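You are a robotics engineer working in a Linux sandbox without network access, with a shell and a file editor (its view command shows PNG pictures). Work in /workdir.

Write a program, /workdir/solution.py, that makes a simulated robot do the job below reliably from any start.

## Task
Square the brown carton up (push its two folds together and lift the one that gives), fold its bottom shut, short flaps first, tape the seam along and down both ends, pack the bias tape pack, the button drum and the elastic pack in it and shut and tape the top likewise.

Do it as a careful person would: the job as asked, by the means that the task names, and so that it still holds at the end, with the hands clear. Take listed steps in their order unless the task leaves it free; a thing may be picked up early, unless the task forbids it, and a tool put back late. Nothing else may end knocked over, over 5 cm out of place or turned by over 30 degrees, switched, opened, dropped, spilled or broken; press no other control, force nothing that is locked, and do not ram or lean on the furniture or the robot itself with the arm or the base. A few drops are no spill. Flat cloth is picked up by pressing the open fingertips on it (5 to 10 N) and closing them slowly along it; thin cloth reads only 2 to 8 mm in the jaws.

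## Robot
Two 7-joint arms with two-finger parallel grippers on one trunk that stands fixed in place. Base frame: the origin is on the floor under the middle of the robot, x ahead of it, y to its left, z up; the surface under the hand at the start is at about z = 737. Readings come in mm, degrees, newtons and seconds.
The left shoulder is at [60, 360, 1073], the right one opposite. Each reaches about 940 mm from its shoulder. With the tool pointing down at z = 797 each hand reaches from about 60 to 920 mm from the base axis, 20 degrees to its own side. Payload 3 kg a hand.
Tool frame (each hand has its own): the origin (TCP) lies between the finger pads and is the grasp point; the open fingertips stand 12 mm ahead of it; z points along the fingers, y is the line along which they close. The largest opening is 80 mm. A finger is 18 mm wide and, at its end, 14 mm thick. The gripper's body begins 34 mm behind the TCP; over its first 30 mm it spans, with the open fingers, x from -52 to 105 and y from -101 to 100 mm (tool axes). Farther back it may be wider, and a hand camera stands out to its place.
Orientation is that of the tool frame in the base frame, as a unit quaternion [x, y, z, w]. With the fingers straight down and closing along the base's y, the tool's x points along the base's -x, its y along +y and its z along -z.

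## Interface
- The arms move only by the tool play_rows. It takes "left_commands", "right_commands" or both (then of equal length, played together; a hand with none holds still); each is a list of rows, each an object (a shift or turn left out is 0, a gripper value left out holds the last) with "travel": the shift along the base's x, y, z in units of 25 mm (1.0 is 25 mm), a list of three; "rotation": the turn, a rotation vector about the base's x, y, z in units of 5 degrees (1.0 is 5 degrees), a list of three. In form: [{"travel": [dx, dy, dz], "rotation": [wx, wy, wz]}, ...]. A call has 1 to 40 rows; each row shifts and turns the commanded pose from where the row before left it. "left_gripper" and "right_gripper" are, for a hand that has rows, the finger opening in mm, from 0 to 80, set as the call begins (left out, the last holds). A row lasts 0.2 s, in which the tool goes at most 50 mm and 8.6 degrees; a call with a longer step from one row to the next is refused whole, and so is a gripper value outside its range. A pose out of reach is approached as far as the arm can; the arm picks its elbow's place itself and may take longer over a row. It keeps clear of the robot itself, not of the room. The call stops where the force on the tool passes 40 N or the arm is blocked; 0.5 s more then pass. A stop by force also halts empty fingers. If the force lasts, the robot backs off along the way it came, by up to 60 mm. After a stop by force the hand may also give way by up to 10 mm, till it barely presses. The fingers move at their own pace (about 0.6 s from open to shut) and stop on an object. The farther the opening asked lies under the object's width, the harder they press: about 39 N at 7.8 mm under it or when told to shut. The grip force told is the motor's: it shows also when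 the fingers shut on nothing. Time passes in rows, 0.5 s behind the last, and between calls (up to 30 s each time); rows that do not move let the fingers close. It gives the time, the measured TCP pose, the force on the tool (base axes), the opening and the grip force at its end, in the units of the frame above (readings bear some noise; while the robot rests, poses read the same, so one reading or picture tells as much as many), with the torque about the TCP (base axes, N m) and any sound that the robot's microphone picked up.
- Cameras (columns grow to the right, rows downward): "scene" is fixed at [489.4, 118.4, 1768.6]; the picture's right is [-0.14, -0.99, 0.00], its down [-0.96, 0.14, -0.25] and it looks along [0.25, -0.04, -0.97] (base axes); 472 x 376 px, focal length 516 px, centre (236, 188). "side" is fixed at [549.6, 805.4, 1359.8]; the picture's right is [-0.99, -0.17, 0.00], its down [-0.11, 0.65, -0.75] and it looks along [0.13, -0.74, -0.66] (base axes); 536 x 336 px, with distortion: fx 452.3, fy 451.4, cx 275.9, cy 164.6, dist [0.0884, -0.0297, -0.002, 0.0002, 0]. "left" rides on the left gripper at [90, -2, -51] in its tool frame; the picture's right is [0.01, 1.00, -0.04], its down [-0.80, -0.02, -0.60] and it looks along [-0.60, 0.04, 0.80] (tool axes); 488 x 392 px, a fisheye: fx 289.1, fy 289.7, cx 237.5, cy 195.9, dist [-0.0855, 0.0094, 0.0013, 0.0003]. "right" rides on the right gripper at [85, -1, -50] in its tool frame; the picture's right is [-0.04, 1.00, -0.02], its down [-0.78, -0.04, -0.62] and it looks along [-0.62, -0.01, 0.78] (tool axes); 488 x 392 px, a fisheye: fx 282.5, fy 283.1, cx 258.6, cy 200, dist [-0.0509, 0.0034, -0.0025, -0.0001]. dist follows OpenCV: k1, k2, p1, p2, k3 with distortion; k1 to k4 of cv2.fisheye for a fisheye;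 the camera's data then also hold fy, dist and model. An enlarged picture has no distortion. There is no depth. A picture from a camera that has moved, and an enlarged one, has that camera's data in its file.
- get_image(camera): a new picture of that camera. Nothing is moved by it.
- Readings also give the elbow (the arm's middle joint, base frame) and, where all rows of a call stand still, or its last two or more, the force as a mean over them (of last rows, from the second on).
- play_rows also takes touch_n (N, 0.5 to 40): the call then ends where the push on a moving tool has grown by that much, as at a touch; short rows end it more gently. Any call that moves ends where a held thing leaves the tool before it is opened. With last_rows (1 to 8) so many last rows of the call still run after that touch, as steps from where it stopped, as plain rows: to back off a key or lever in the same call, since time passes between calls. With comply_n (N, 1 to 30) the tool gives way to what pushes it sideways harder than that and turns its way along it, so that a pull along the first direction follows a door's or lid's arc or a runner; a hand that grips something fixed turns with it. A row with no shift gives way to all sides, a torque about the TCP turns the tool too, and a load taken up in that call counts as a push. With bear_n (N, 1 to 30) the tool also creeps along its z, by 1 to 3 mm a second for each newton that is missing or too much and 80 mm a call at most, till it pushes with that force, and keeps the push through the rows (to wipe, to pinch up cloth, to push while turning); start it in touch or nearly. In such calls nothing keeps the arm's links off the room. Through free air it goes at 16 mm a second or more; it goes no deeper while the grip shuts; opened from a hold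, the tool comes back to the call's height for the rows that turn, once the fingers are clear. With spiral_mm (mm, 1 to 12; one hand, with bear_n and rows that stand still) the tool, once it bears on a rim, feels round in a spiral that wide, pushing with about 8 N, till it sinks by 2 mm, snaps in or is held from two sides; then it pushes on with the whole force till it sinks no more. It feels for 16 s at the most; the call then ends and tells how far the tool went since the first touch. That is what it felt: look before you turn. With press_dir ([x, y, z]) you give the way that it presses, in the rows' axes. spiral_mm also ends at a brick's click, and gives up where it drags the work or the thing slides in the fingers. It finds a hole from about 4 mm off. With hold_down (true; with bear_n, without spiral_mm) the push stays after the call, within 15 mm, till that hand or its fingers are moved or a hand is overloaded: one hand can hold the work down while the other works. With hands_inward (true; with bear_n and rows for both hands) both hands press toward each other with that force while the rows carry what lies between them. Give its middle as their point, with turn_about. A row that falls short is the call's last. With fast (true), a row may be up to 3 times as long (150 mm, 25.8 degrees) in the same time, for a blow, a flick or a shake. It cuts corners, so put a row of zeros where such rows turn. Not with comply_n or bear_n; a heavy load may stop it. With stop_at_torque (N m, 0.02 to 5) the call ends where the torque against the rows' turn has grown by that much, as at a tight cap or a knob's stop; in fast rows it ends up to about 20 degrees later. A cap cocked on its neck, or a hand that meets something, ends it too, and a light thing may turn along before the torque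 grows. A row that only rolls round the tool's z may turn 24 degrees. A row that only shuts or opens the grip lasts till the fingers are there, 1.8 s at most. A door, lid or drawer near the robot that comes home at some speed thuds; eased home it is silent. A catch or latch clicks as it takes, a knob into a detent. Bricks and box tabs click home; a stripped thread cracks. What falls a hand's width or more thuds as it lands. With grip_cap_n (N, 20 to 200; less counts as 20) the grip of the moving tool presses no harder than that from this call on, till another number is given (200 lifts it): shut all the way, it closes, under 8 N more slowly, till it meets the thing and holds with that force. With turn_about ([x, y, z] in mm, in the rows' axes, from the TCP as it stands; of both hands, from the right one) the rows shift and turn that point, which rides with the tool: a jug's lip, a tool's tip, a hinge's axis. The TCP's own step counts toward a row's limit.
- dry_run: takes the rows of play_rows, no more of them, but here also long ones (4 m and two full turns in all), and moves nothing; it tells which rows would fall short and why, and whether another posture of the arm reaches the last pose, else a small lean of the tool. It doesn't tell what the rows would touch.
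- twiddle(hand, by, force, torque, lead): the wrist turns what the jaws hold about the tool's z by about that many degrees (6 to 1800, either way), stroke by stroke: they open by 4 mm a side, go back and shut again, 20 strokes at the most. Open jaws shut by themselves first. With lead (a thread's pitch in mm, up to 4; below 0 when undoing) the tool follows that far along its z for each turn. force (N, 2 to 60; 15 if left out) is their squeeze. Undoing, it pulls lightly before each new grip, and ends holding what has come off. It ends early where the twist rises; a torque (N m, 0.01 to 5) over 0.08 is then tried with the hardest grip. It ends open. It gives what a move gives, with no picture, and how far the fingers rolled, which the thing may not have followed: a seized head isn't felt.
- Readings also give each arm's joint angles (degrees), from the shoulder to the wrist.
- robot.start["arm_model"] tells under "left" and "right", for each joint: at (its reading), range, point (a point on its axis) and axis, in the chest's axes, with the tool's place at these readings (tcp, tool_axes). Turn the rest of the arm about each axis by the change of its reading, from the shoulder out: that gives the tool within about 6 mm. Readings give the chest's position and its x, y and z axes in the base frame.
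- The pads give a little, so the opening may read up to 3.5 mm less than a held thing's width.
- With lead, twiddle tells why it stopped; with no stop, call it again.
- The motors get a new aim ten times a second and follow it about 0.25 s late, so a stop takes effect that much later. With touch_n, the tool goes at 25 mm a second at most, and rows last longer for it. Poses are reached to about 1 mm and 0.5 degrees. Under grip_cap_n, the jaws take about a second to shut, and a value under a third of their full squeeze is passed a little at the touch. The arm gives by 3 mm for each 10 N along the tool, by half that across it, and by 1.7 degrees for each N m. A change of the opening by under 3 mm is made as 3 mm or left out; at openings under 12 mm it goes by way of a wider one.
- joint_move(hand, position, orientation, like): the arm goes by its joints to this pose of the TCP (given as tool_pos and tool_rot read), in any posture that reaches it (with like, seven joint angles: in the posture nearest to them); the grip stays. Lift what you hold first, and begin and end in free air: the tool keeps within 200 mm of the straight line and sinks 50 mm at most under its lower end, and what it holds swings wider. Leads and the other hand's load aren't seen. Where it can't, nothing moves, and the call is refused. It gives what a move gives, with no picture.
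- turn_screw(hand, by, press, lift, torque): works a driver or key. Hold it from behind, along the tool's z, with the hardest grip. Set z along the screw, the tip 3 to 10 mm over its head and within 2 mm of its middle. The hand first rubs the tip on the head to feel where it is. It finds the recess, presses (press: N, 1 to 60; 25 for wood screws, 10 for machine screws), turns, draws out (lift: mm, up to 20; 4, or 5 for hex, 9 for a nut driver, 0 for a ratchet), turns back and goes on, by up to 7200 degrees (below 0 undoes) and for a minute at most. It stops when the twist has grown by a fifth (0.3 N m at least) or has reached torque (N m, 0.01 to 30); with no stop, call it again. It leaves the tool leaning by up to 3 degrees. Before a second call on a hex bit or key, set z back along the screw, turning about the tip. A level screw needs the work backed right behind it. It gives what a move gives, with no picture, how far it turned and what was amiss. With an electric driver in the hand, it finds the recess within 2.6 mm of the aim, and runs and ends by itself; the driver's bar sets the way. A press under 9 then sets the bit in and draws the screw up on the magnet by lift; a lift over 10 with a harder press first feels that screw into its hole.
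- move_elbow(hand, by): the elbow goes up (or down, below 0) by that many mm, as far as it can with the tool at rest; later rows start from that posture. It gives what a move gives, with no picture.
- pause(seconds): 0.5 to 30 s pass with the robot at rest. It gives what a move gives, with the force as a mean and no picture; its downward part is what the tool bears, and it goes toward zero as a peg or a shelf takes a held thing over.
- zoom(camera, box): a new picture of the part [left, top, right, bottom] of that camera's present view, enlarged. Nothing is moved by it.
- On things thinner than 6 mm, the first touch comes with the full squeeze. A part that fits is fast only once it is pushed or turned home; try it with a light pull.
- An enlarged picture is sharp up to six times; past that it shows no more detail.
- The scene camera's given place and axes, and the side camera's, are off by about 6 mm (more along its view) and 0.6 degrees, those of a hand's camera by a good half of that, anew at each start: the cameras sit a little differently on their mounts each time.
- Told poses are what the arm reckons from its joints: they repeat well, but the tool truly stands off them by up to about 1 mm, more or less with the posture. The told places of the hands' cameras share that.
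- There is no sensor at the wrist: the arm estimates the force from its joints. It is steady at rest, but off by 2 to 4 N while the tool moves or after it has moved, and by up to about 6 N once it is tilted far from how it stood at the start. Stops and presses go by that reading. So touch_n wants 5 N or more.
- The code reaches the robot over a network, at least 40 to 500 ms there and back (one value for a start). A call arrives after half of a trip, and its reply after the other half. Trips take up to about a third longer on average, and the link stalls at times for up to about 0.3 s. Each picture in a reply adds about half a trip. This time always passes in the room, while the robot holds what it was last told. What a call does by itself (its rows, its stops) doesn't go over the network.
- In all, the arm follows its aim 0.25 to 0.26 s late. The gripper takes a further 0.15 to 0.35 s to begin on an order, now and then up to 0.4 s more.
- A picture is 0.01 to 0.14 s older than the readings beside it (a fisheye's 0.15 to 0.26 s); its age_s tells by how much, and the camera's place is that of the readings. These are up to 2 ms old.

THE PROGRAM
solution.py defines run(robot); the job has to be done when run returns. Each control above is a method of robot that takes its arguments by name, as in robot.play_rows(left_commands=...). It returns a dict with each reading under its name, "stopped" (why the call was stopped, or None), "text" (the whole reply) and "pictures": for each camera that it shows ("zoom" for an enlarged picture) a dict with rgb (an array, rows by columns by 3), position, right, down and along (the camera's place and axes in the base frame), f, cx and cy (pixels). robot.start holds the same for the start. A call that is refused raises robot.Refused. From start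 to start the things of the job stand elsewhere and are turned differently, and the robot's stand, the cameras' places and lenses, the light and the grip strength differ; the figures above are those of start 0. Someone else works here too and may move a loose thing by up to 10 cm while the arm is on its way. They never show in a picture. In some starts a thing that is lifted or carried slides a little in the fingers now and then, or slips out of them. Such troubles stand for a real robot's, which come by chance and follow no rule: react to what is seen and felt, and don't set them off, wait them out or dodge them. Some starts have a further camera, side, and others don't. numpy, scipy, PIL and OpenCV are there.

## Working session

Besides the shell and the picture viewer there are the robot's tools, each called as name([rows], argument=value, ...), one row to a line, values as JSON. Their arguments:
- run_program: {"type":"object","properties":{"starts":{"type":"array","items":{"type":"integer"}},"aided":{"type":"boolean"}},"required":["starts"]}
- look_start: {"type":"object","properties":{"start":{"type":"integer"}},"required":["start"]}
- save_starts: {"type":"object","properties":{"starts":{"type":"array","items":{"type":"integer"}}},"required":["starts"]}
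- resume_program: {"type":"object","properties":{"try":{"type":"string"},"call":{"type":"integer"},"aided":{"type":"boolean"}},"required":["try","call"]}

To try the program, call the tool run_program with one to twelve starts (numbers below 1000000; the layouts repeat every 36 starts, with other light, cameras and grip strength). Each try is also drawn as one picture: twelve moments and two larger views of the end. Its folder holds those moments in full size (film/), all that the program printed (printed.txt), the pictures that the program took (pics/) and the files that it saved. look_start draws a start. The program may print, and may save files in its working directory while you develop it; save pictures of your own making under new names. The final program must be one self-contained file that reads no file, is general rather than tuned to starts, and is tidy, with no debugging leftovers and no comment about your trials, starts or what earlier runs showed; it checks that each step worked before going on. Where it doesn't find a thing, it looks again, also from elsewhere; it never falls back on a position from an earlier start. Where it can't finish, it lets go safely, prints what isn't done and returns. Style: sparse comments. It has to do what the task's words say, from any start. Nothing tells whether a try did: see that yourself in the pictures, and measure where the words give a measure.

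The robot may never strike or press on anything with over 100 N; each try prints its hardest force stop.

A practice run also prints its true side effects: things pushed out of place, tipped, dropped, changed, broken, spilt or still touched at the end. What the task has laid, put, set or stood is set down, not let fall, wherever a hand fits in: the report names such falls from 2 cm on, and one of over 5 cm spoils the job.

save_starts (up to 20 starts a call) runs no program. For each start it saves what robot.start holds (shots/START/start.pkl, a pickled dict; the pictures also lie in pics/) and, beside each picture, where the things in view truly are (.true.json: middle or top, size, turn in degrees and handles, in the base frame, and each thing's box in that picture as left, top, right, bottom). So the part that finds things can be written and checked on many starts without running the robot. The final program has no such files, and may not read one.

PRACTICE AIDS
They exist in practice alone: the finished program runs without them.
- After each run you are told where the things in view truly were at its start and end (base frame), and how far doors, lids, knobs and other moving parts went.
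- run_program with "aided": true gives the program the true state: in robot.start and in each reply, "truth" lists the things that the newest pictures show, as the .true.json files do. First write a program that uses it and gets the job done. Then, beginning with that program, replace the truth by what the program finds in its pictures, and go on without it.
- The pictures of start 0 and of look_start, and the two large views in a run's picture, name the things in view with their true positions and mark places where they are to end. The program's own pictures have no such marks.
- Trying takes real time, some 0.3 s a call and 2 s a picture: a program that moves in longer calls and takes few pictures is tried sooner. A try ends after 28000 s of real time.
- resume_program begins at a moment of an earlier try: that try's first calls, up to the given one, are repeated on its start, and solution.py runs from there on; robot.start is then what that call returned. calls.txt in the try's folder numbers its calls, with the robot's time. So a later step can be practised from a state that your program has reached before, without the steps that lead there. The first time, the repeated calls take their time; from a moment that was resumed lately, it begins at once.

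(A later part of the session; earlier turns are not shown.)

```bash
cd /workdir && ls && wc -l src/* && cat src/10_math.py src/20_view.py src/40_rig.py
```

```text
__pycache__
build.py
dev.py
exp
gaps.py
k2.py
k3.py
k4.py
k5.py
k6.py
k7.py
kin.py
last.sh
lg.sh
lib.py
m.png
m2.png
mk.sh
mock.py
mont.py
mv.sh
pics
rect.py
runs
shots
solution.py
src
start0
t1.py
vt
   99 src/10_math.py
   89 src/20_view.py
  121 src/30_find.py
   93 src/35_carton.py
  130 src/40_rig.py
  247 src/50_job.py
  135 src/55_fold.py
   81 src/60_tape.py
   86 src/65_pack.py
   11 src/90_run.py
 1092 total
"""Erect a flat carton, tape its bottom, pack three things in it and tape its top."""
import itertools

import cv2
import numpy as np
from scipy import ndimage, optimize
from scipy.spatial.transform import Rotation

HANDS = ('left', 'right')
X, Y, Z = np.eye(3)


class Failed(Exception):
    """A step did not work."""


class Slipped(Failed):
    """What a hand held has left it."""


def vec(*a):
    return np.array(a, float)


def norm(v):
    return float(np.linalg.norm(v))


def unit(v):
    v = np.asarray(v, float)
    return v / (np.linalg.norm(v, axis=-1, keepdims=True) + 1e-12)


def cos(deg):
    return np.cos(np.radians(deg))


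def sin(deg):
    return np.sin(np.radians(deg))


def wrap(deg, period=360):
    return (deg + period / 2) % period - period / 2


def rot(axis, deg):
    x, y, z = unit(axis)
    k = np.array([[0, -z, y], [z, 0, -x], [-y, x, 0]])
    return np.eye(3) + sin(deg) * k + (1 - cos(deg)) * k @ k


def rotvec(m):
    return np.degrees(Rotation.from_matrix(m).as_rotvec())


def aim(z, x):
    """Tool orientation with the fingers along z and the camera's side toward x."""
    z = unit(z)
    x = unit(x - z * (x @ z))
    return np.column_stack([x, np.cross(z, x), z])


def down(yaw):
    return rot(Z, yaw) @ aim(-Z, -X)


def ramp(a, lo, hi):
    return np.clip((a - lo) / (hi - lo), 0, 1)


def block(xs, ys, zs):
    return np.array(list(itertools.product(xs, ys, zs)), float)


def disc(x, y, radius, zs, n=20):
    return np.array([(x + radius * cos(a), y + radius * sin(a), z) for a in np.arange(n) * 360 / n for z in zs])


class Frame:
    """A place and a turn about the vertical; u and v are its level axes."""

    def __init__(self, x, y, yaw, z):
        self.origin, self.yaw, self.axes = vec(x, y, z), float(yaw), rot(Z, yaw)
        self.u, self.v = self.axes[:, 0], self.axes[:, 1]
        self.state = vec(x, y, yaw, z)

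    def __call__(self, u, v, w):
        return self.place(vec(u, v, w))

    def at(self, z):
        return Frame(*self.state[:3], z)

    def place(self, points):
        return points @ self.axes.T + self.origin

    def local(self, points):
        return (points - self.origin) @ self.axes


class View:
    """One picture with its camera's geometry and its colours freed of the camera's cast."""

    def __init__(self, pic, tone=None):
        self.pic = pic
        self.eye = vec(*pic['position'])
        self.axes = np.array([pic[k] for k in ('right', 'down', 'along')], float)
        rgb = cv2.GaussianBlur(np.asarray(pic['rgb'], np.float32), (0, 0), 0.7) + 8
        hue = np.log(rgb[..., :2] / rgb[..., 1:])
        self.tone = tone or self.find_tone(rgb, hue)
        white, gain = self.tone
        a, b = np.moveaxis((hue - white) * gain, -1, 0)
        light = rgb.mean(2)
        self.maps = {
            'light': np.minimum(light / light.mean(), 1.2),
            'dark': ramp(light / light.mean(), 0.75, 0.3),
            'table': ramp(-a, 0.04, 0.12) * ramp(b, 0.0, 0.06),
            'card': ramp(a, -0.16, 0.06) * ramp(b, 0.12, 0.24) * ramp(a, 0.5, 0.35),
            'red': ramp(a - 0.6 * np.abs(b - 0.1), 0.1, 0.4),
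            'teal': ramp(-a - 1.5 * np.abs(b + 0.03), -0.02, 0.2),
            'purple': ramp(a - 1.5 * b, 0.05, 0.35) * ramp(-b, -0.03, 0.06) * ramp(a, -0.05, 0.03),
            'orange': ramp(a, 0.11, 0.3) * ramp(b, 0.15, 0.35),
        }
        for kind in ('teal', 'purple', 'orange'):
            self.maps[kind] = cv2.morphologyEx(self.maps[kind], cv2.MORPH_CLOSE, np.ones((7, 7)))

    @staticmethod
    def find_tone(rgb, hue):
        def mode(values, guess, radius):
            for k in (2.5, 1.5, 1, 1):
                near = values[np.linalg.norm(values - guess, axis=1) < radius * k]
                guess = np.median(near, 0) if len(near) > 50 else guess
            return guess

        low = rgb.min(2)
        white = mode(hue[(low > np.percentile(low, 90)) & (rgb.max(2) < 258)], vec(0, 0.03), 0.07)
        green = mode(hue.reshape(-1, 2) - white, vec(-0.24, 0.2), 0.09)
        return white, np.clip(0.27 / norm(green), 0.75, 1.3)

    def pixels(self, points):
        c = self.pic
        x, y, z = np.moveaxis((points - self.eye) @ self.axes.T, -1, 0)
        r = np.hypot(x, y) + 1e-9
        k = list(c.get('dist', ())) + [0] * 5
        if c.get('model') == 'fisheye':
            t = np.minimum(np.arctan2(r, z), 1.6)
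            bent = t * (1 + k[0] * t**2 + k[1] * t**4 + k[2] * t**6 + k[3] * t**8)
        else:
            t = np.minimum(r / np.maximum(z, 1e-6), 1.2)
            bent = t * (1 + k[0] * t**2 + k[1] * t**4)
        return c['cx'] + c['f'] * bent * x / r, c['cy'] + c.get('fy', c['f']) * bent * y / r

    def read(self, kind, points):
        """A colour map's values where these points show; nan outside the picture."""
        col, row = self.pixels(points)
        return ndimage.map_coordinates(self.maps[kind], [row - 0.5, col - 0.5], order=1, cval=np.nan)

    def outline(self, corners):
        """The ends of the edges that bound a convex solid in this picture."""
        rays = corners - self.eye
        basis = aim(rays.mean(0), self.axes[0])
        seen = rays @ basis
        hull = cv2.convexHull((1000 * seen[:, :2] / np.maximum(seen[:, 2:], 1)).astype(np.float32), returnPoints=False)
        return corners[hull[:, 0]], corners[np.roll(hull[:, 0], -1)]

    def contrast(self, kind, a, b, width):
        """How much more of a colour lies just inside these edges than just outside."""
        if not len(a):
            return 0.0
        n = max(2, 72 // len(a))
        on = a[:, None] + (b - a)[:, None] * ((np.arange(n) + 0.5) / n)[:, None]
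        span = np.cross(unit(b - self.eye), unit(a - self.eye))
        out = unit(span)[:, None, None] * (width * vec(0.2, 0.5, 1))[:, None]
        inner, outer = self.read(kind, np.array([on[:, :, None] - out, on[:, :, None] + out]))
        return float(np.average(np.nan_to_num(inner - outer).mean((1, 2)), weights=np.linalg.norm(span, axis=1) + 1e-9))


def climb(score, start, scales, widths):
    """Maximise score(state, width), coarse to fine; entries with a scale of zero stay."""
    state = vec(*start)
    moves = np.array([m for m in np.diag(vec(*scales)) if m.any()])
    simplex = np.vstack([np.zeros(len(moves)), 0.5 * np.eye(len(moves))])
    for width in widths:
        best = optimize.minimize(lambda x: -score(state + width * x @ moves, width), simplex[0], method='Nelder-Mead',
                                 options={'initial_simplex': simplex, 'xatol': 0.04, 'fatol': 1, 'maxfev': 300})
        state = state + width * best.x @ moves
    return state, -best.fun


class Arm:
    """The kinematics of one arm."""

    def __init__(self, model, chest):
        self.at, self.axes, self.points = vec(*model['at']), unit(model['axis']), np.array(model['point']) + chest
        self.tcp, self.turn = vec(*model['tcp']) + chest, np.array(model['tool_axes']).T
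        self.low, self.high = np.array(model['range']).T
        self.shoulder = self.points[0]

    def forward(self, joints):
        turn, shift, axes, points = np.eye(3), np.zeros(3), [], []
        for axis, point, angle in zip(self.axes, self.points, joints - self.at):
            axes.append(turn @ axis)
            points.append(turn @ point + shift)
            turn = turn @ rot(axis, angle)
            shift = points[-1] - turn @ point
        return turn @ self.tcp + shift, turn @ self.turn, np.array(axes), np.array(points)

    def posture(self, pose, roll=-45):
        """Joint angles with the elbow up that give a pose, and their least distance from the joints' ends."""
        joints = vec(10, 20, 0, 110, 0, 60, roll)
        for _ in range(60):
            pos, turn, axes, points = self.forward(joints)
            error = np.r_[(pose[0] - pos) / 300, np.radians(rotvec(pose[1] @ turn.T))]
            jacobian = np.vstack([np.cross(axes, pos - points).T / 300, axes.T])
            inverse = jacobian.T @ np.linalg.inv(jacobian @ jacobian.T + 1e-4 * np.eye(6))
            upright = -0.5 * np.radians(joints[2]) * np.eye(7)[2]
            step = np.degrees(inverse @ (error - jacobian @ upright) + upright)
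            joints = joints + step * min(1, 15 / (abs(step).max() + 1e-9))
            joints[:6] = np.clip(joints, self.low, self.high)[:6]
            if abs(step).max() < 0.1:
                break
        middle = (self.low[6] + self.high[6]) / 2
        joints[6] = middle + wrap(joints[6] - middle)
        margin = min(*(joints - self.low), *(self.high - joints), joints[3] - 30)
        return joints, margin if norm(error) < 0.01 else -300 * norm(error)


class Rig:
    """Both arms and the cameras. A pose is a pair of a position and an orientation matrix."""

    def __init__(self, robot):
        self.robot, self.now, self.heard, self.settled = robot, robot.start, '', True
        self.arms = {h: Arm(robot.start['arm_model'][h], vec(*robot.start['chest position'])) for h in HANDS}
        self.aims = {h: self.pose(h) for h in HANDS}
        self.tones, self.shifts = {}, {}

    def pose(self, hand):
        return vec(*self.now[hand + '_tool_pos']), Rotation.from_quat(self.now[hand + '_tool_rot']).as_matrix()

    def force(self, hand):
        return vec(*self.now[hand + '_wrist_force'])

    def width(self, hand):
        return self.now[hand + '_grip_width']

    def go(self, left=(), right=(), step=45, turn=8, still=0, opening=None, **options):
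        """Lead the hands through their poses in step; tells whether a touch that was asked for ended it."""
        paths = {h: path for h, path in zip(HANDS, (left, right)) if path}
        rows = {h: [] for h in paths}
        for i in range(max(map(len, paths.values()))):
            goals = {h: path[min(i, len(path) - 1)] for h, path in paths.items()}
            moves = {h: (p - self.aims[h][0], rotvec(r @ self.aims[h][1].T)) for h, (p, r) in goals.items()}
            n = int(max(max(norm(a) / step, norm(b) / turn) for a, b in moves.values())) + 1
            for h, (a, b) in moves.items():
                rows[h] += [{'travel': (a / n / 25).tolist(), 'rotation': (b / n / 5).tolist()}] * n
            self.aims.update(goals)
        rows = {h: r + [{'travel': [0, 0, 0]}] * still for h, r in rows.items()}
        grips = {} if opening is None else {h + '_gripper': float(w) for h, w in zip(paths, np.clip(opening, (0, 0), 80))}
        for i in range(0, max(map(len, rows.values())), 40):
            self.now = self.robot.play_rows(**{h + '_commands': r[i:i + 40] for h, r in rows.items()}, **grips, **options)
            self.heard += ' '.join(line for line in self.now['text'].split('\n') if 'heard' in line)
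            self.settled, grips = still > 1, {}
            if self.now['stopped']:
                self.aims.update({h: self.pose(h) for h in paths})
                if 'left the tool' in self.now['text']:
                    raise Slipped(self.now['stopped'])
                if 'touch_n' in options:
                    return True
                raise Failed(self.now['stopped'])
        if 'out of reach' in self.now['text'] and any(norm(self.pose(h)[0] - self.aims[h][0]) > 6 for h in paths):
            self.aims.update({h: self.pose(h) for h in paths})
            raise Failed('a pose is out of reach')
        return False

    def move(self, hand, *poses, **options):
        return self.go(**{hand: poses}, **options)

    def both(self, *pairs, **options):
        return self.go(*zip(*pairs), **options)

    def nudge(self, hand, shift, **options):
        return self.move(hand, shifted(self.aims[hand], shift), **options)

    def grip(self, hand, opening, **options):
        self.move(hand, self.aims[hand], opening=opening, still=5, **options)
        return self.width(hand)

    def swing(self, hand, pose):
        """Go through free air by the joints, which also unwinds the wrist and raises the elbow."""
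        joints, _ = self.arms[hand].posture(pose)
        self.now = self.robot.joint_move(hand=hand, position=pose[0].tolist(), like=joints.tolist(),
                                         orientation=Rotation.from_matrix(pose[1]).as_quat().tolist())
        self.aims[hand], self.settled = self.pose(hand), False
        if self.now['stopped']:
            raise Failed(self.now['stopped'])

    def look(self, camera):
        if not self.settled:
            self.now, self.settled = self.robot.pause(seconds=0.5), True
        view = View(self.robot.get_image(camera=camera)['pictures'][camera], self.tones.get(camera))
        self.tones[camera] = view.tone
        if camera in self.shifts:
            view.eye += self.pose(camera)[1] @ self.shifts[camera]
        return view


def shifted(pose, shift):
    return pose[0] + shift, pose[1]


def touching(point, normal, turn, opening=0, side=None):
    """The pose in which the fingertips, or only the one toward side, meet a plane at this point."""
    spans = (-opening / 2 - 13.5, opening / 2 + 13.5) if side is None else np.sign(turn[:, 1] @ side) * (opening / 2 + vec(0, 13.5))
    tips = block((-9, 9), spans, [12]) @ turn.T
    gaps = tips @ normal - (tips @ normal).min()
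    lead = np.average(tips - np.outer(gaps, normal), 0, np.exp(-gaps))
    return point - lead, turn
```

```bash
cd /workdir && cat src/50_job.py src/55_fold.py
```

```text
TIP = 12.4
RIM_UPSIDE_DOWN, RIM_UPRIGHT = 173, 99.5
PACK_LEAN = 8
PLACES = {'bias tape pack': (-27, 8), 'button drum': (39, 8), 'elastic pack': (-24, 38)}


class Job:
    """The carton's frame has u along its seam, to the right or away, and its origin level with the upper flaps' creases."""

    def __init__(self, robot):
        self.rig = Rig(robot)
        self.table, self.flat, self.opened, self.box, self.gun = 740.0, None, 0, None, None
        self.hold, self.goods = None, {}
        self.bench, self.lay_at, self.fold_at, self.tape_at = None, None, None, None

    def steps(self):
        return [
            ('find the carton and the tape gun', self.survey),
            ('slide the carton into reach', self.slide),
            ('square the carton up', self.square),
            ('stand it upside down', self.stand_up),
            ('fold the short bottom flaps', lambda: self.fold_short_flaps(0)),
            ('fold the long bottom flaps', self.fold_long_flaps),
            ('tape the bottom', self.tape),
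            ('turn the carton over', self.turn_over),
            ('open it wide', self.open_wide),
            *((f'pack the {name}', lambda name=name: self.pack(name)) for name in GOODS),
            ('fold the short top flaps', lambda: self.fold_short_flaps(-66)),
            ('fold the long top flaps', self.fold_long_flaps),
            ('tape the top', self.tape),
        ]

    def retry(self, action, times=3):
        for _ in range(times - 1):
            try:
                return action()
            except Failed as trouble:
                print('Trying again:', trouble)
                self.lift_hands()
        return action()

    def lift_hands(self, height=300, hands=HANDS):
        rig = self.rig
        rig.go(**{h: [shifted(rig.aims[h], Z * max(self.table + height - rig.aims[h][0][2], 0))] for h in hands}, step=25)

    def within_reach(self, hand, point, reach=750):
        out = (point - self.rig.arms[hand].shoulder) * (1, 1, 0)
        return point - unit(out) * max(norm(out) - reach, 0)

    def travel(self, pair):
        """Bring both hands to these poses, by the joints where they have far to turn."""
        rig = self.rig
        if all(norm(rotvec(pose[1] @ rig.aims[h][1].T)) < 95 for h, pose in zip(HANDS, pair)):
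            rig.both(pair)
        else:
            for hand, pose in zip(HANDS, pair):
                rig.swing(hand, pose)

    def watch(self, middle, half, height, yaw=0):
        """Look at a place from its left and from its right."""
        at = Frame(*middle[:2], yaw, self.table)
        self.travel([(self.within_reach(h, at(0, s * half, height)), down(yaw - s * 90)) for h, s in zip(HANDS, (1, -1))])
        return [self.rig.look(h) for h in HANDS]

    def overview(self, n=0):
        x, y, yaw = ((430, 0, 25), (480, 110, 40), (480, -110, 10))[n % 3]
        self.travel([(vec(x, y + 520, 1120), down(-yaw)), (vec(x, y - 330, 1120), down(yaw))])
        return [self.rig.look(camera) for camera in ('left', 'right', 'scene')]

    def survey(self):
        rig = self.rig
        shots = {h: [(View(rig.now['pictures'][h]), *rig.pose(h), rig.width(h))] for h in HANDS}
        for hand, view in zip(HANDS, self.overview()):
            rig.shifts[hand] = camera_shift(shots[hand] + [(view, *rig.pose(hand), rig.width(hand))])
        self.map_bench()

    def map_bench(self):
        for n in range(3):
            views = self.overview(n)
            self.flat = find_flat(views, self.table)
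            self.table = self.flat.origin[2] if self.flat and not self.bench else self.table
            self.gun = find_gun(views[:1], self.table) or find_gun(views[2:], self.table)
            if self.flat and self.gun:
                break
        else:
            raise Failed('the tape gun is not in sight' if self.flat else 'the carton is not in sight')
        by_hands, by_scene = fit_flat(views[:2], self.flat), fit_flat(views[2:], self.flat)
        if by_hands and by_scene:
            self.flat = by_hands
            views[2].eye += by_hands.origin - by_scene.origin
        self.bench = bench = Bench(views, self.flat, self.gun)
        self.tape_at = bench.spot(np.vstack([patch(-130, 222, -110, 110), patch(-110, 110, -160, 260)]), Frame(560, 110, 10, self.table),
                                  range(530, 571, 10), range(20, 211, 10), [10], 130)
        lane = self.tape_at.origin[1]
        self.fold_at = bench.spot(np.vstack([patch(-135, 135, -90, 135), patch(-235, 235, 20, 70)]), Frame(470, lane, -90, self.table),
                                  range(400, 521, 10), np.arange(-40, 41, 10) + lane, [-90], 100)
        self.lay_at = bench.spot(np.vstack([patch(-215, 215, -130, 130), patch(-345, 345, -30, 30), patch(-280, -215, -105, 105)]),
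                                 Frame(490, 60, -90, self.table), range(380, 541, 15), range(-60, 181, 15), (-96, -90, -84), 100)

    def see_flat(self):
        for _ in range(4):
            if self.opened < 10:
                found = fit_flat(self.watch(self.flat.origin, 170, 170), self.flat)
            else:
                found, self.opened = fit_tube(self.watch(self.flat(-60, 0, 0), 230, 280), self.flat)
            if found is None:
                self.map_bench()
                continue
            moved, self.flat = norm(found.origin - self.flat.origin), found
            if moved < 30:
                return
        raise Failed('the flat carton is not in sight')

    def feel(self, hand, depth):
        """Lower a hand until its fingertips touch; gives the height of what they touch."""
        if not self.rig.nudge(hand, -depth * Z, step=2, touch_n=7):
            raise Failed('the fingers met nothing')
        return self.rig.pose(hand)[0][2] - TIP

    def slide(self, within=20):
        for _ in range(7):
            self.see_flat()
            if self.opened > 40 or norm((self.flat.origin - self.lay_at.origin)[:2]) + abs(wrap(self.flat.yaw - self.lay_at.yaw)) * 2 < within:
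                return
            route = self.bench.route(self.flat, self.lay_at)
            whole = abs(route[-1].yaw - self.flat.yaw)
            share = whole / np.ceil(whole / 62 + 1e-6)
            self.drag([self.flat] + [f for f in route if abs(f.yaw - self.flat.yaw) < share + 1])
        raise Failed('the carton does not slide')

    def drag(self, frames):
        """Slide the flat carton through these frames under a fingertip of each hand."""
        rig = self.rig
        spots = block(range(-160, 161, 20), range(-105, 106, 35), [0])
        tracks = np.array([f.place(spots) for f in frames])
        strain = [np.maximum(np.linalg.norm((tracks - rig.arms[h].shoulder)[..., :2], axis=2).max(0) - 755, 0)
                  + np.maximum(25 - self.bench.inset(tracks).min(0), 0) for h in HANDS]
        apart = (tracks[:, :, None, 1] - tracks[:, None, :, 1]).min(0)
        cost = (20 * (strain[0][:, None] + strain[1] + np.maximum(225 - apart, 0))
                + np.linalg.norm(spots[:, None] + spots, axis=2) + np.linalg.norm(spots[:, None] - spots, axis=2) / 2)
        pair = spots[list(np.unravel_index(cost.argmin(), cost.shape))]
        middle = (frames[0].yaw + frames[-1].yaw) / 2

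        def poses(frame, heights):
            return [(vec(*frame.place(p)[:2], z), down(frame.yaw - middle - s * 90)) for p, z, s in zip(pair, heights, (1, -1))]

        rig.both(poses(frames[0], [self.table + 110] * 2), poses(frames[0], [self.table + 38] * 2), opening=0, step=25, still=1)
        tops = vec(*(self.feel(h, 36) for h in HANDS))
        self.table = tops.mean() - 10.5
        rig.both(poses(frames[0], tops + TIP - 3.5), step=2)
        self.flat = frames[-1].at(self.table)
        try:
            rig.both(*(poses(f, tops + TIP - 3.5) for f in frames[1:]), step=18, turn=5)
        except Failed as trouble:
            print('Sliding stopped:', trouble)
        self.lift_hands(110)

    def square(self):
        for _ in range(4):
            try:
                self.open_tube()
            except Failed as trouble:
                print('Squaring stopped:', trouble)
                self.rig.nudge('right', self.flat.u * 70 + Z * 10, step=10)
            self.lift_hands(260)
            self.opened = 75
            self.slide(within=35)
            if self.opened > 60:
                return
        raise Failed('the carton does not stay open')

    def open_tube(self):
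        """Push the folds together, lift the one that gives, then bend the creases past square so that they stay."""
        rig, flat = self.rig, self.flat
        stop, lever = down(flat.yaw), down(flat.yaw + 180)
        rig.both(*(((flat(-207, 0, w), stop), (flat(207, 0, w), lever)) for w in (110, 30)), opening=40, step=25, still=1)
        level = self.feel('left', 28)
        if abs(level - self.table) > 5.5:
            raise Failed('a finger came down on the carton')
        self.table = level
        self.flat = flat = flat.at(level)

        def arc(angle):
            return flat(44 + 150 * cos(angle), 0, 10 + 150 * sin(angle)), lever

        def fork(angle, press=0, out=0, back=0):
            lean = 45 + 0.45 * max(angle - 60, 0)
            lower = 8 + 150 * sin(angle) - press - 28 * cos(lean)
            under = (4 + 150 * sin(angle) - 4 * cos(angle) - lower) * cos(max(angle, lean)) / sin(max(angle, lean))
            axis, across = (flat.u * cos(a) + Z * sin(a) for a in (lean, lean + 90))
            return flat(32 + 150 * cos(angle) + 4 * sin(angle) - under + out, 0, lower) + 14 * across + (12 + back) * axis, aim(-axis, -flat.v)

        rig.both(((flat(-207, 0, 13.5), stop), (flat(207, 0, 14), lever)), step=5)
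        rig.both(((flat(-197, 0, 13.5), stop), (flat(197, 0, 14), lever)), ((flat(-186, 0, 13.5), stop), (flat(186, 0, 17.5), lever)), step=3)
        if (rig.force('right') - rig.force('left')) @ flat.u < 18:
            raise Failed('the folds are not between the fingers')
        rig.move('right', *((flat(184 - w * w / 300, 0, 17.5 + w), lever) for w in (4, 12, 20, 30, 40)), step=3)
        rig.move('left', (flat(-193, 0, 13.5), stop))
        rig.move('right', arc(20), arc(30), arc(45), step=8)
        rig.move('left', (flat(-200, 0, 15.5), rot(flat.v, -25) @ stop))
        rig.move('right', *map(arc, (60, 75, 60, 45, 35, 25)), shifted(arc(25), flat.u * 30), step=10)
        rig.move('right', (flat(230, 0, 160), lever), fork(21, -50, 12, 60), opening=28)
        rig.move('right', fork(21, 0, 12, 30), step=25)
        self.insist('right', fork(21, 0, 12), fork(21), fork(38), fork(55))
        rig.move('left', (flat(-199, 0, 21), rot(flat.v, -30) @ stop))
        self.insist('right', fork(70, 3), fork(82, 5))
        rig.move('left', *(shifted(rig.aims['left'], flat.u * u + Z * w) for u, w in ((-15, 10), (-20, 70), (-70, 210))), step=25)
        self.insist('right', fork(92, 5), fork(105, 5), fork(118, 4), fork(132, 3), fork(118, -3), fork(100, -8, 5), fork(75, -30, 20))

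    def insist(self, hand, *poses):
        """Go on where a fold slipping from between the fingertips ends a move."""
        for pose in poses:
            try:
                self.rig.move(hand, pose, step=9)
            except Slipped:
                self.rig.move(hand, pose, step=9)

    def see_box(self, guess, lane):
        """Find the standing carton near a guess; gives how far it is out of square."""
        for half, height, spread in ((235, 300, 24), (300, 380, 120)):
            found, skew = fit_box(self.watch(guess.origin, half, height, lane), guess, self.table, spread)
            if found:
                self.box = found
                return skew
        raise Failed('the carton is not where it was set')

    def stand_up(self):
        rig, flat = self.rig, self.flat
        middle, goal = flat(-75 + 116 * cos(self.opened) / sin(self.opened), 0, 120), self.fold_at.at(self.table)

        def clamp(point, gap, roll, u):
            return [(point + s * u * (124 + gap), aim(-s * u, rot(-u, roll - 12) @ Z)) for s in (-1, 1)]

        self.travel(clamp(middle + Z * 160, 70, 0, flat.u))
        rig.both(clamp(middle + Z * 70, 30, 0, flat.u), clamp(middle, 20, 0, flat.u), opening=40, step=25)
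        self.squeeze(clamp(middle, -3, 0, flat.u))
        rig.both(clamp(middle + Z * 90, -3, 0, flat.u), *(clamp(goal(0, 44, w), -3, 90, goal.u) for w in (210, 140)), step=15)
        rig.both(clamp(goal(0, 44, 126), -3, 90, goal.u), step=3)
        rig.both(clamp(goal(0, 44, 127), 25, 90, goal.u), step=8)
        rig.both(clamp(goal(0, 44, 200), 30, 70, goal.u), clamp(goal(0, 44, 320), 100, 0, goal.u))
        self.see_box(goal.at(self.table + RIM_UPSIDE_DOWN), 0)

    def squeeze(self, pair):
        self.rig.both(pair, step=4)
        if (self.rig.force('left') - self.rig.force('right')) @ unit(pair[0][0] - pair[1][0]) < 10:
            raise Failed('the carton is not between the hands')

    def flap(self, side, along, angle, radius, off=0):
        """A point off the outer face of a flap that is turned inward by this angle, and that face's normal."""
        box = self.box
        out = {'left': -box.u, 'right': box.u, 'near': -box.v, 'far': box.v}[side]
        crease = box(0, along, 0) + 112 * out if side in HANDS else box(along, 0, 4) + 77 * out
        normal = out * cos(angle) + Z * sin(angle)
        return crease + (Z * cos(angle) - out * sin(angle)) * radius + normal * (2 + off), normal

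    def raised(self, pose, height=300):
        return vec(*pose[0][:2], max(pose[0][2], self.table + height)), pose[1]

    def pinch(self, hand):
        if not 1.5 < self.rig.grip(hand, 0, grip_cap_n=200) < 7:
            self.rig.grip(hand, 40)
            raise Failed('the fingers missed the flap')

    def fold_short_flaps(self, far_angle):
        """Fold each short flap against the other hand, and tip the far long flap over them so that they stay down."""
        rig, box = self.rig, self.box
        level, steep = aim(box.u * cos(12) - Z * sin(12), Z), aim(-Z, -box.v)

        def left(angle, radius, off=0):
            return self.flap('left', -38, angle, radius, off)[0] - level @ vec(-9, 0, 12), level

        def right(angle, radius, off=0):
            return self.flap('right', -38, angle, radius, off)[0] + box.u * 33.5 + Z * TIP, steep

        def end(angle, along=-93, off=0):
            point, normal = self.flap('far', along, angle, 58, off - 2)
            return point, rot(normal, 10) @ aim(box.u, np.cross(box.u, normal))

        def far(angle, off=0):
            return touching(*self.flap('far', 20, angle, 44 / sin(angle), off), steep, 80)

        self.travel([self.raised(left(0, 0, 90), 320), self.raised(right(0, 0, 90), 320)])
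        rig.both((left(0, 0, 40), right(0, 62, 40)), (left(0, 0, 10), right(0, 62, 12)), opening=(0, 40), step=25)
        rig.both(*((left(0, 0, 3), right(*p)) for p in ((0, 62), (15, 60), (30, 58), (45, 58), (60, 60), (75, 62), (90, 62, -5))), step=8)
        rig.move('left', left(0, 10, 14), left(0, 62, 14), step=20)
        rig.move('left', *(left(*p) for p in ((0, 62), (15, 59), (30, 56), (45, 50), (60, 42), (75, 36), (90, 33, -10))), step=8)
        rig.move('right', (box(80, -38, 19), steep), (box(35, -38, 20), steep), step=8)
        rig.grip('right', 80)
        rig.move('right', (box(0, -38, 22), steep), (box(0, -38, 12.5), steep), step=8)
        if rig.force('right')[2] > 20:
            raise Failed('the short flaps do not go down')
        rig.move('left', (box(-100, -38, 30), level), (box(-170, -38, 45), level), step=15)
        rig.move('left', end(far_angle, -160), opening=64)
        rig.move('left', end(far_angle), step=12)
        self.pinch('left')
        rig.move('left', *map(end, np.linspace(far_angle, 60, 10)[1:]), turn=6)
        rig.move('right', (box(0, -38, 72), steep), (box(20, 42, 72), steep), far(60, 2), step=18)
        rig.move('left', end(60, off=7), opening=22, still=3)
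        rig.move('left', end(60, -160, 7), step=15)
        rig.move('right', far(75), far(90), far(90, -7), step=6, still=2)
        rig.go([self.raised(end(0, -260))], [far(60), (box(20, 42, 125), steep)])
        self.take_near_flap()

    def take_near_flap(self):
        turn = aim(-Z, self.box.u)
        self.rig.move('right', (self.box(78, -77, 120), turn), opening=44)
        self.rig.move('right', (self.box(78, -77, 66), turn), step=10)
        self.pinch('right')

    def tow(self, goal):
        """Slide the carton to another place by the flap that the right hand holds."""
        start, end = self.box.state, goal.at(self.box.origin[2]).state
        end[2] = start[2] + wrap(end[2] - start[2])
        frames = [Frame(*s) for s in np.linspace(start, end, 9)[1:]]
        self.rig.move('right', *((f(78, -77, 66), aim(-Z, f.u)) for f in frames), turn=6.5)
        if self.rig.width('right') < 1.5:
            raise Slipped('the flap slipped from the fingers')
        self.box = frames[-1]

    def fold_long_flaps(self):
        """Turn the carton lengthwise and shut it; the right hand stays on the seam."""
        self.tow(self.tape_at)
        rig, box = self.rig, self.box
        aslant = unit(box.u - box.v)

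        def far(angle, off=0):
            return touching(*self.flap('far', -42, angle, 45, off), aim(-box.v * sin(35) - Z * cos(35), -box.u))

        def near(angle, off=0):
            turn = aim(-aslant * sin(30) - Z * cos(30), aslant)
            return touching(*self.flap('near', 17, angle, 58 - angle / 9, off), turn, 80, -box.v)

        rig.swing('left', self.raised(far(0, 130)))
        rig.move('left', far(30, 30), opening=0)
        rig.move('left', *map(far, range(30, 91, 6)), far(90, -7), step=8)
        rig.grip('right', 80)
        rig.move('right', near(0, 15))
        rig.move('right', *map(near, range(0, 81, 20)), near(90, -9), step=8)
        if rig.pose('right')[0][2] > near(90, 6)[0][2]:
            raise Failed('the long flaps do not lie flat')
        rig.nudge('left', 40 * (box.v + Z), step=15)

    def turn_over(self):
        """Tip the carton over twice between both hands, end over end."""
        self.see_box(self.box, self.box.yaw)
        rig, foot = self.rig, self.box.at(self.table)

        def clamp(u, w, roll, gap=-6, pitch=0):
            turns = [rot(foot.u, s * pitch) @ aim(-s * foot.v, rot(foot.v, roll) @ Z) for s in (1, -1)]
            return [touching(foot(u, s * (79 + gap), w), s * foot.v, turn, 50) for s, turn in zip((1, -1), turns)]

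        self.travel(clamp(-45, 300, -35, 110))
        rig.both(clamp(-45, 210, -35, 25), clamp(-45, 135, -35, 18), opening=50, step=30)
        self.squeeze(clamp(-45, 135, -35))
        rig.both(clamp(-45, 222, -35), clamp(25, 222, 55), clamp(25, 172, 55), step=18)
        rig.both(clamp(25, 158, 55), step=3)
        rig.both(clamp(25, 159, 55, 20), step=8)
        rig.both(clamp(-20, 159, -17, 20), clamp(-20, 159, -90, 20))
        self.squeeze(clamp(-20, 159, -90))
        rig.both(clamp(-20, 198, -90), clamp(45, 198, 0), clamp(45, 150, 0), clamp(45, 104, 0, pitch=6), step=18)
        rig.both(clamp(45, 87, 0, pitch=6), step=3)
        rig.both(clamp(45, 89, 0, 15, 6), step=8)
        rig.both(clamp(45, 200, 0, 30, 6), clamp(0, 300, 0, 110, 6))
        self.see_box(foot.at(self.table + RIM_UPRIGHT), foot.yaw)

    def open_wide(self):
        """Bend the far flap outward to let the hand's camera by, and turn the carton crosswise for packing."""
        rig, box = self.rig, self.box

        def inside(angle, off=0, radius=58):
            point, normal = self.flap('far', -25, -angle, radius, -4 - off)
            return touching(point, -normal, aim(-box.v * sin(10) - Z * cos(10), box.v))

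        rig.move('right', self.raised((box(78, -77, 0), aim(-Z, box.u)), 260))
        self.take_near_flap()
        rig.move('left', inside(0, 10, 150), inside(0, 10, 95), opening=60)
        rig.move('left', inside(0, 10), *map(inside, (20, 45, 70, 90, 110, 130, 110, 90, 70)), inside(60, 10, 100), step=9)
        rig.move('left', self.raised((self.fold_at(-235, 0, 0), down(-90))))
        self.tow(self.fold_at)
        rig.grip('right', 40)
        self.lift_hands()
        self.see_box(self.box, 0)
```

```bash
cd /workdir && cat src/60_tape.py src/65_pack.py src/90_run.py; cat build.py lg.sh mv.sh
```

```text
    def gun_grasp(self):
        """The pose on the gun's handle, leaning where the reach or a neighbour asks for it."""
        gun = self.gun
        cant = 7 if self.bench.room(gun.place(patch(-20, 0, 85, 105))).min() < 6 else 0
        for lean in (18,):
            pose = gun(0, 0, 33), rot(gun.u, cant) @ rot(gun.v, -lean) @ down(gun.yaw)
            if self.rig.arms['left'].posture(pose)[1] > 8:
                break
        return pose, rot(Y, -lean) @ down(0)

    def fetch_gun(self):
        rig = self.rig
        for n in range(6):
            pose, _ = self.gun_grasp()
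            rig.move('left', self.raised(rig.aims['left'], 160), shifted(pose, Z * 130), opening=56)
            found = find_gun([rig.look('left')], self.table)
            if found is None:
                rig.move('left', (self.within_reach('left', self.gun(-150, 60 * (-1)**n, 360)), down(0)))
                self.gun = find_gun([rig.look('left')], self.table) or find_gun([rig.look('scene')], self.table) or self.gun
                continue
            moved, self.gun = norm(found.origin - self.gun.origin), found
            if moved > 20:
                continue
            pose, turn = self.gun_grasp()
            rig.move('left', shifted(pose, Z * 45), step=25)
            if rig.move('left', pose, step=5, touch_n=12):
                continue
            if 17 < rig.grip('left', 0, grip_cap_n=200) < 27:
                self.hold = vec(0, 0, 33), turn
                rig.nudge('left', Z * 150, step=20)
                return
            rig.grip('left', 56)
        raise Failed('the tape gun could not be picked up')

    def return_gun(self):
        rig, (pose, _) = self.rig, self.gun_grasp()
        rig.move('left', shifted(pose, Z * 150), step=35)
        rig.move('left', shifted(pose, Z * 25), step=20)
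        rig.move('left', shifted(pose, -Z * 4), step=3, touch_n=9)
        rig.grip('left', 56)
        self.hold = None
        rig.nudge('left', Z * 130, step=25)

    def roller(self, u, w, steep, v=0):
        """The left hand's pose that puts the gun's roller at this place, with the gun pointing down so steeply."""
        ahead = -self.box.u * cos(steep) - Z * sin(steep)
        gun = np.column_stack([ahead, np.cross(self.box.v, ahead), self.box.v])
        return self.box(u, v, w) + gun @ (self.hold[0] - GUN_ROLLER), gun @ self.hold[1]

    def tape(self):
        rig = self.rig
        rig.move('left', self.raised(shifted(rig.aims['left'], self.box.v * 120), 280))
        rig.swing('left', (self.box.at(self.table)(0, 215, 240), down(self.box.yaw - 90)))
        self.box = fit_box([rig.look('left')], self.box, self.table)[0] or self.box
        box = self.box
        aside = box.at(self.table)(90, 300, 350), down(box.yaw)
        rig.move('left', aside)
        self.fetch_gun()

        def roll(*places, **options):
            rig.move('left', *(self.roller(*p) for p in places), **options)

        rig.move('left', aside, step=25)
        roll((-160, 26, 60, 120), (-150, -14, 85), (-142, -50, 85), step=20)
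        rig.heard = ''
        roll((-120, -50, 85), step=5, still=2)
        roll((-120, 3, 85), (-119, 12, 85), (-114, 18, 90), (-100, 18, 95), (-95, 14, 100), (-50, 13, 100), step=6)
        beside = touching(box(30, -56, 6), Z, aim(box.v * sin(35) - Z * cos(35), -box.v))
        rig.nudge('right', Z * 25, step=15)
        rig.move('right', shifted(beside, Z * 18))
        rig.move('right', shifted(beside, -Z * 9), step=5)
        roll((40, 13, 95), (80, 13, 90), (108, 14, 80), (108, 14, 60), (110, 15, 40), (120, 17, 40), step=8, turn=5)
        roll((131, 14, 38), (133, 0, 38), (130, -8, 38), (122, -10, 38), (122, -50, 38), step=6, still=2)
        roll((145, -58, 45), (185, -58, 65), (230, -58, 85), step=8, turn=5)
        print('heard', rig.heard.count('rip'), rig.heard.count('snap'))
        rig.nudge('right', Z * 30, step=15)
        rig.move('right', self.raised(shifted(rig.aims['right'], -box.v * 150)))
        roll((180, 60, 85, 100), (20, 100, 80, 170), step=35)
        rig.move('left', aside, step=35)
        self.return_gun()
        self.lift_hands()
    def see_goods(self, name, views, near=None):
        spot = spot_goods(views, name, self.table, near)
        found = None if spot is None else fit_goods(views[-1:], name, spot)
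        if found:
            self.goods[name] = found
        return found

    def goods_grasp(self, name):
        """The best pose that the right arm can take on one of the goods, its opening and its lean."""
        (foot, size), shape = self.goods[name], GOODS[name][1]
        length, width, height = np.ptp(shape, axis=0) * size
        others = np.vstack([f.place(patch(*np.sort(GOODS[n][1], 0)[[0, -1], :2].T.ravel()) * (k if len(GOODS[n][1]) == 8 else 0.85))
                            for n, (f, k) in self.goods.items() if n != name] + [-1000 * X])
        opening, away = min(width + 20, 80), unit((foot.origin - self.tape_at.origin) * Y)
        yaws = [(a + b, b) for a in (0, 180) for b in (0, -12, 12, -24, 24)] if length > width + 5 else [(a, 0) for a in range(0, 360, 15)]
        choices = []
        for (yaw, twist), lean, cant in itertools.product(yaws, (PACK_LEAN, 20, 33), (0, -8, 8)):
            at = Frame(*foot.origin[:2], foot.yaw + yaw, foot.origin[2])
            point = foot(cos(yaw - twist) * (length - width) * 0.72 * (twist == 0), 0, height + 1 - lean / 8)
            turn = rot(at.u, cant) @ aim(at.u * sin(lean) - Z * cos(lean), at.u)
            near = abs((others - point) @ at.axes)
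            tight = np.clip(np.minimum(20 - near[:, 0], opening / 2 + 20 - near[:, 1]), 0, 15).max()
            low = abs(at.v @ away) * (8 - cant * np.sign(at.v @ away))
            cost = 8 * tight + 3 * low + abs(cant) + 2 * abs(twist) + 8 * (lean - PACK_LEAN) - 6 * at.u[0]
            choices.append((cost, (point, turn), min(opening + abs(twist) / 2, 80), lean))
        for _, pose, opening, lean in sorted(choices, key=lambda c: c[0]):
            if self.rig.arms['right'].posture(pose)[1] > 9:
                return pose, opening, lean
        raise Failed(f'the {name} is out of reach')

    def veer(self, pose, **options):
        """Take the right hand, pointing down, to a pose the way round that its wrist allows."""
        (a, start), (b, end) = self.rig.aims['right'], pose
        first, last = (70 + wrap(np.degrees(np.arctan2(-r[1, 0], -r[0, 0])) - 70) for r in (start, end))
        halfway = [((a + b) / 2, down((first + last) / 2))] if abs(last - first) > 120 else []
        self.rig.move('right', *halfway, pose, **options)

    def pick(self, name):
        """Grip one of the goods and lift it; gives the hand's lean and where the hand is on it."""
        rig = self.rig
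        for _ in range(4):
            before = self.goods[name][0].origin
            pose, opening, _ = self.goods_grasp(name)
            self.veer(self.raised(pose, 240), opening=opening)
            rig.move('right', shifted(pose, Z * 105))
            if not self.see_goods(name, [rig.look('right')], before):
                raise Failed(f'the {name} is no longer there')
            fine, opening, lean = self.goods_grasp(name)
            if norm(self.goods[name][0].origin - before) < 20:
                break
        self.veer(shifted(fine, Z * 90), opening=opening)
        rig.move('right', shifted(fine, Z * 32), step=20, still=1)
        if rig.move('right', fine, step=4, touch_n=9) and rig.pose('right')[0][2] > fine[0][2] + 4:
            raise Failed(f'the hand met something above the {name}')
        (foot, size), at = self.goods[name], rig.pose('right')[0]
        if abs(rig.grip('right', 0, grip_cap_n=20) + 1.5 - np.ptp(GOODS[name][1][:, 1]) * size) > 8:
            rig.grip('right', opening)
            raise Failed(f'the fingers missed the {name}')
        rig.move('right', self.raised(rig.aims['right'], 250), step=25)
        return lean, norm((at - foot.origin)[:2]), at[2] - foot.origin[2]

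    def set_down(self, pose, above):
        """Lower what the right hand holds from this far above a pose until it stands, and let go."""
        rig = self.rig
        self.veer(self.raised(pose, 250), step=35)
        if rig.width('right') < 15:
            raise Slipped('the hand is empty')
        rig.move('right', shifted(pose, Z * above), step=25, still=1)
        rig.move('right', shifted(pose, -Z * 3), step=5, touch_n=8)
        if rig.pose('right')[0][2] > pose[0][2] + 17:
            raise Failed('the hand met something on its way down')
        rig.grip('right', rig.width('right') + 14)
        rig.move('right', self.raised(rig.aims['right'], 230), step=20)

    def pack(self, name):
        rig = self.rig
        self.veer((vec(430, -250, self.table + 350), down(25)))
        views = [rig.look('right')]
        self.goods = {}
        for other in list(GOODS)[list(GOODS).index(name):]:
            self.see_goods(other, views)
        lean, ahead, height = self.pick(name)
        v, floor = PLACES[name]
        box = self.box.at(self.table)
        self.set_down((box(0, max(v + ahead, -6), floor + height), aim(box.v * sin(lean) - Z * cos(lean), box.v)), 185 - floor)
        self.see_box(self.box, 0)
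def run(robot):
    job = Job(robot)
    steps = job.steps()
    for i, (_, step) in enumerate(steps):
        try:
            step()
        except (Failed, robot.Refused) as trouble:
            print(f'Stopped: {trouble}. Not done: ' + '; '.join(name for name, _ in steps[i:]))
            job.let_go()
            return
    print('The carton is packed and taped.')
#!/usr/bin/env python3
"""build.py final | build.py dev [last] [run_dir step] [extra.py]"""
import sys,glob,py_compile,os,time
src='\n\n\n'.join(open(f).read().strip('\n') for f in sorted(glob.glob('/workdir/src/*.py')))+'\n'
src=src.replace('\n\n\n    def ','\n\n    def ')
a=sys.argv[1:]
if a[0]=='dev':
    ex=[x for x in a if x.endswith('.py')]; a=[x for x in a if x not in ex]
    last=int(a[1]) if len(a)>1 else 99; res=''
    if len(a)>2:
        f=glob.glob(f'/workdir/runs/{a[2]}*/state_{a[3]}_*.txt')[0]; res=open(f).read(); print('resume',f)
    src+=f"\nLAST={last}\nSPLIT={os.environ.get('SPLIT','').split()!r}\nLETGO={os.environ.get('LETGO',0)}\nRESUME={res!r}\nTRACE={os.environ.get('TRACE','fit_flat fit_tube fit_box find_gun fit_goods fit_gun_in_hand see_tape').split()!r}\n"+open('/workdir/dev.py').read()+''.join(open(x).read() for x in ex)
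open('/workdir/solution.py','w').write(src); py_compile.compile('/workdir/solution.py',doraise=True); print(time.ctime())
#!/bin/bash
# lg.sh [run-prefix] : logs of the last batch
p=${1:-$(ls runs | tail -1 | cut -c1-3)}
for d in runs/$p*; do echo "## $d"; grep -v "${X:-^$}" $d/log.txt | grep "${G:-.}" | cut -c1-${W:-190} | tail -${N:-60}; done; date
#!/bin/bash
# mv.sh run from to [fields]
awk -v a=$2 -v b=$3 '$1>=a && $1<=b' runs/$1*/moves.txt | grep -v get_image | cut -d'#' -f${4:-1} | sed -E 's/-0([] ,])/0\1/g; s/ [BT]\[([01?] ?){4}\]//g; s/ B\[(90 ?|\? ?){4}\]//g' | cut -c1-${W:-200}
```

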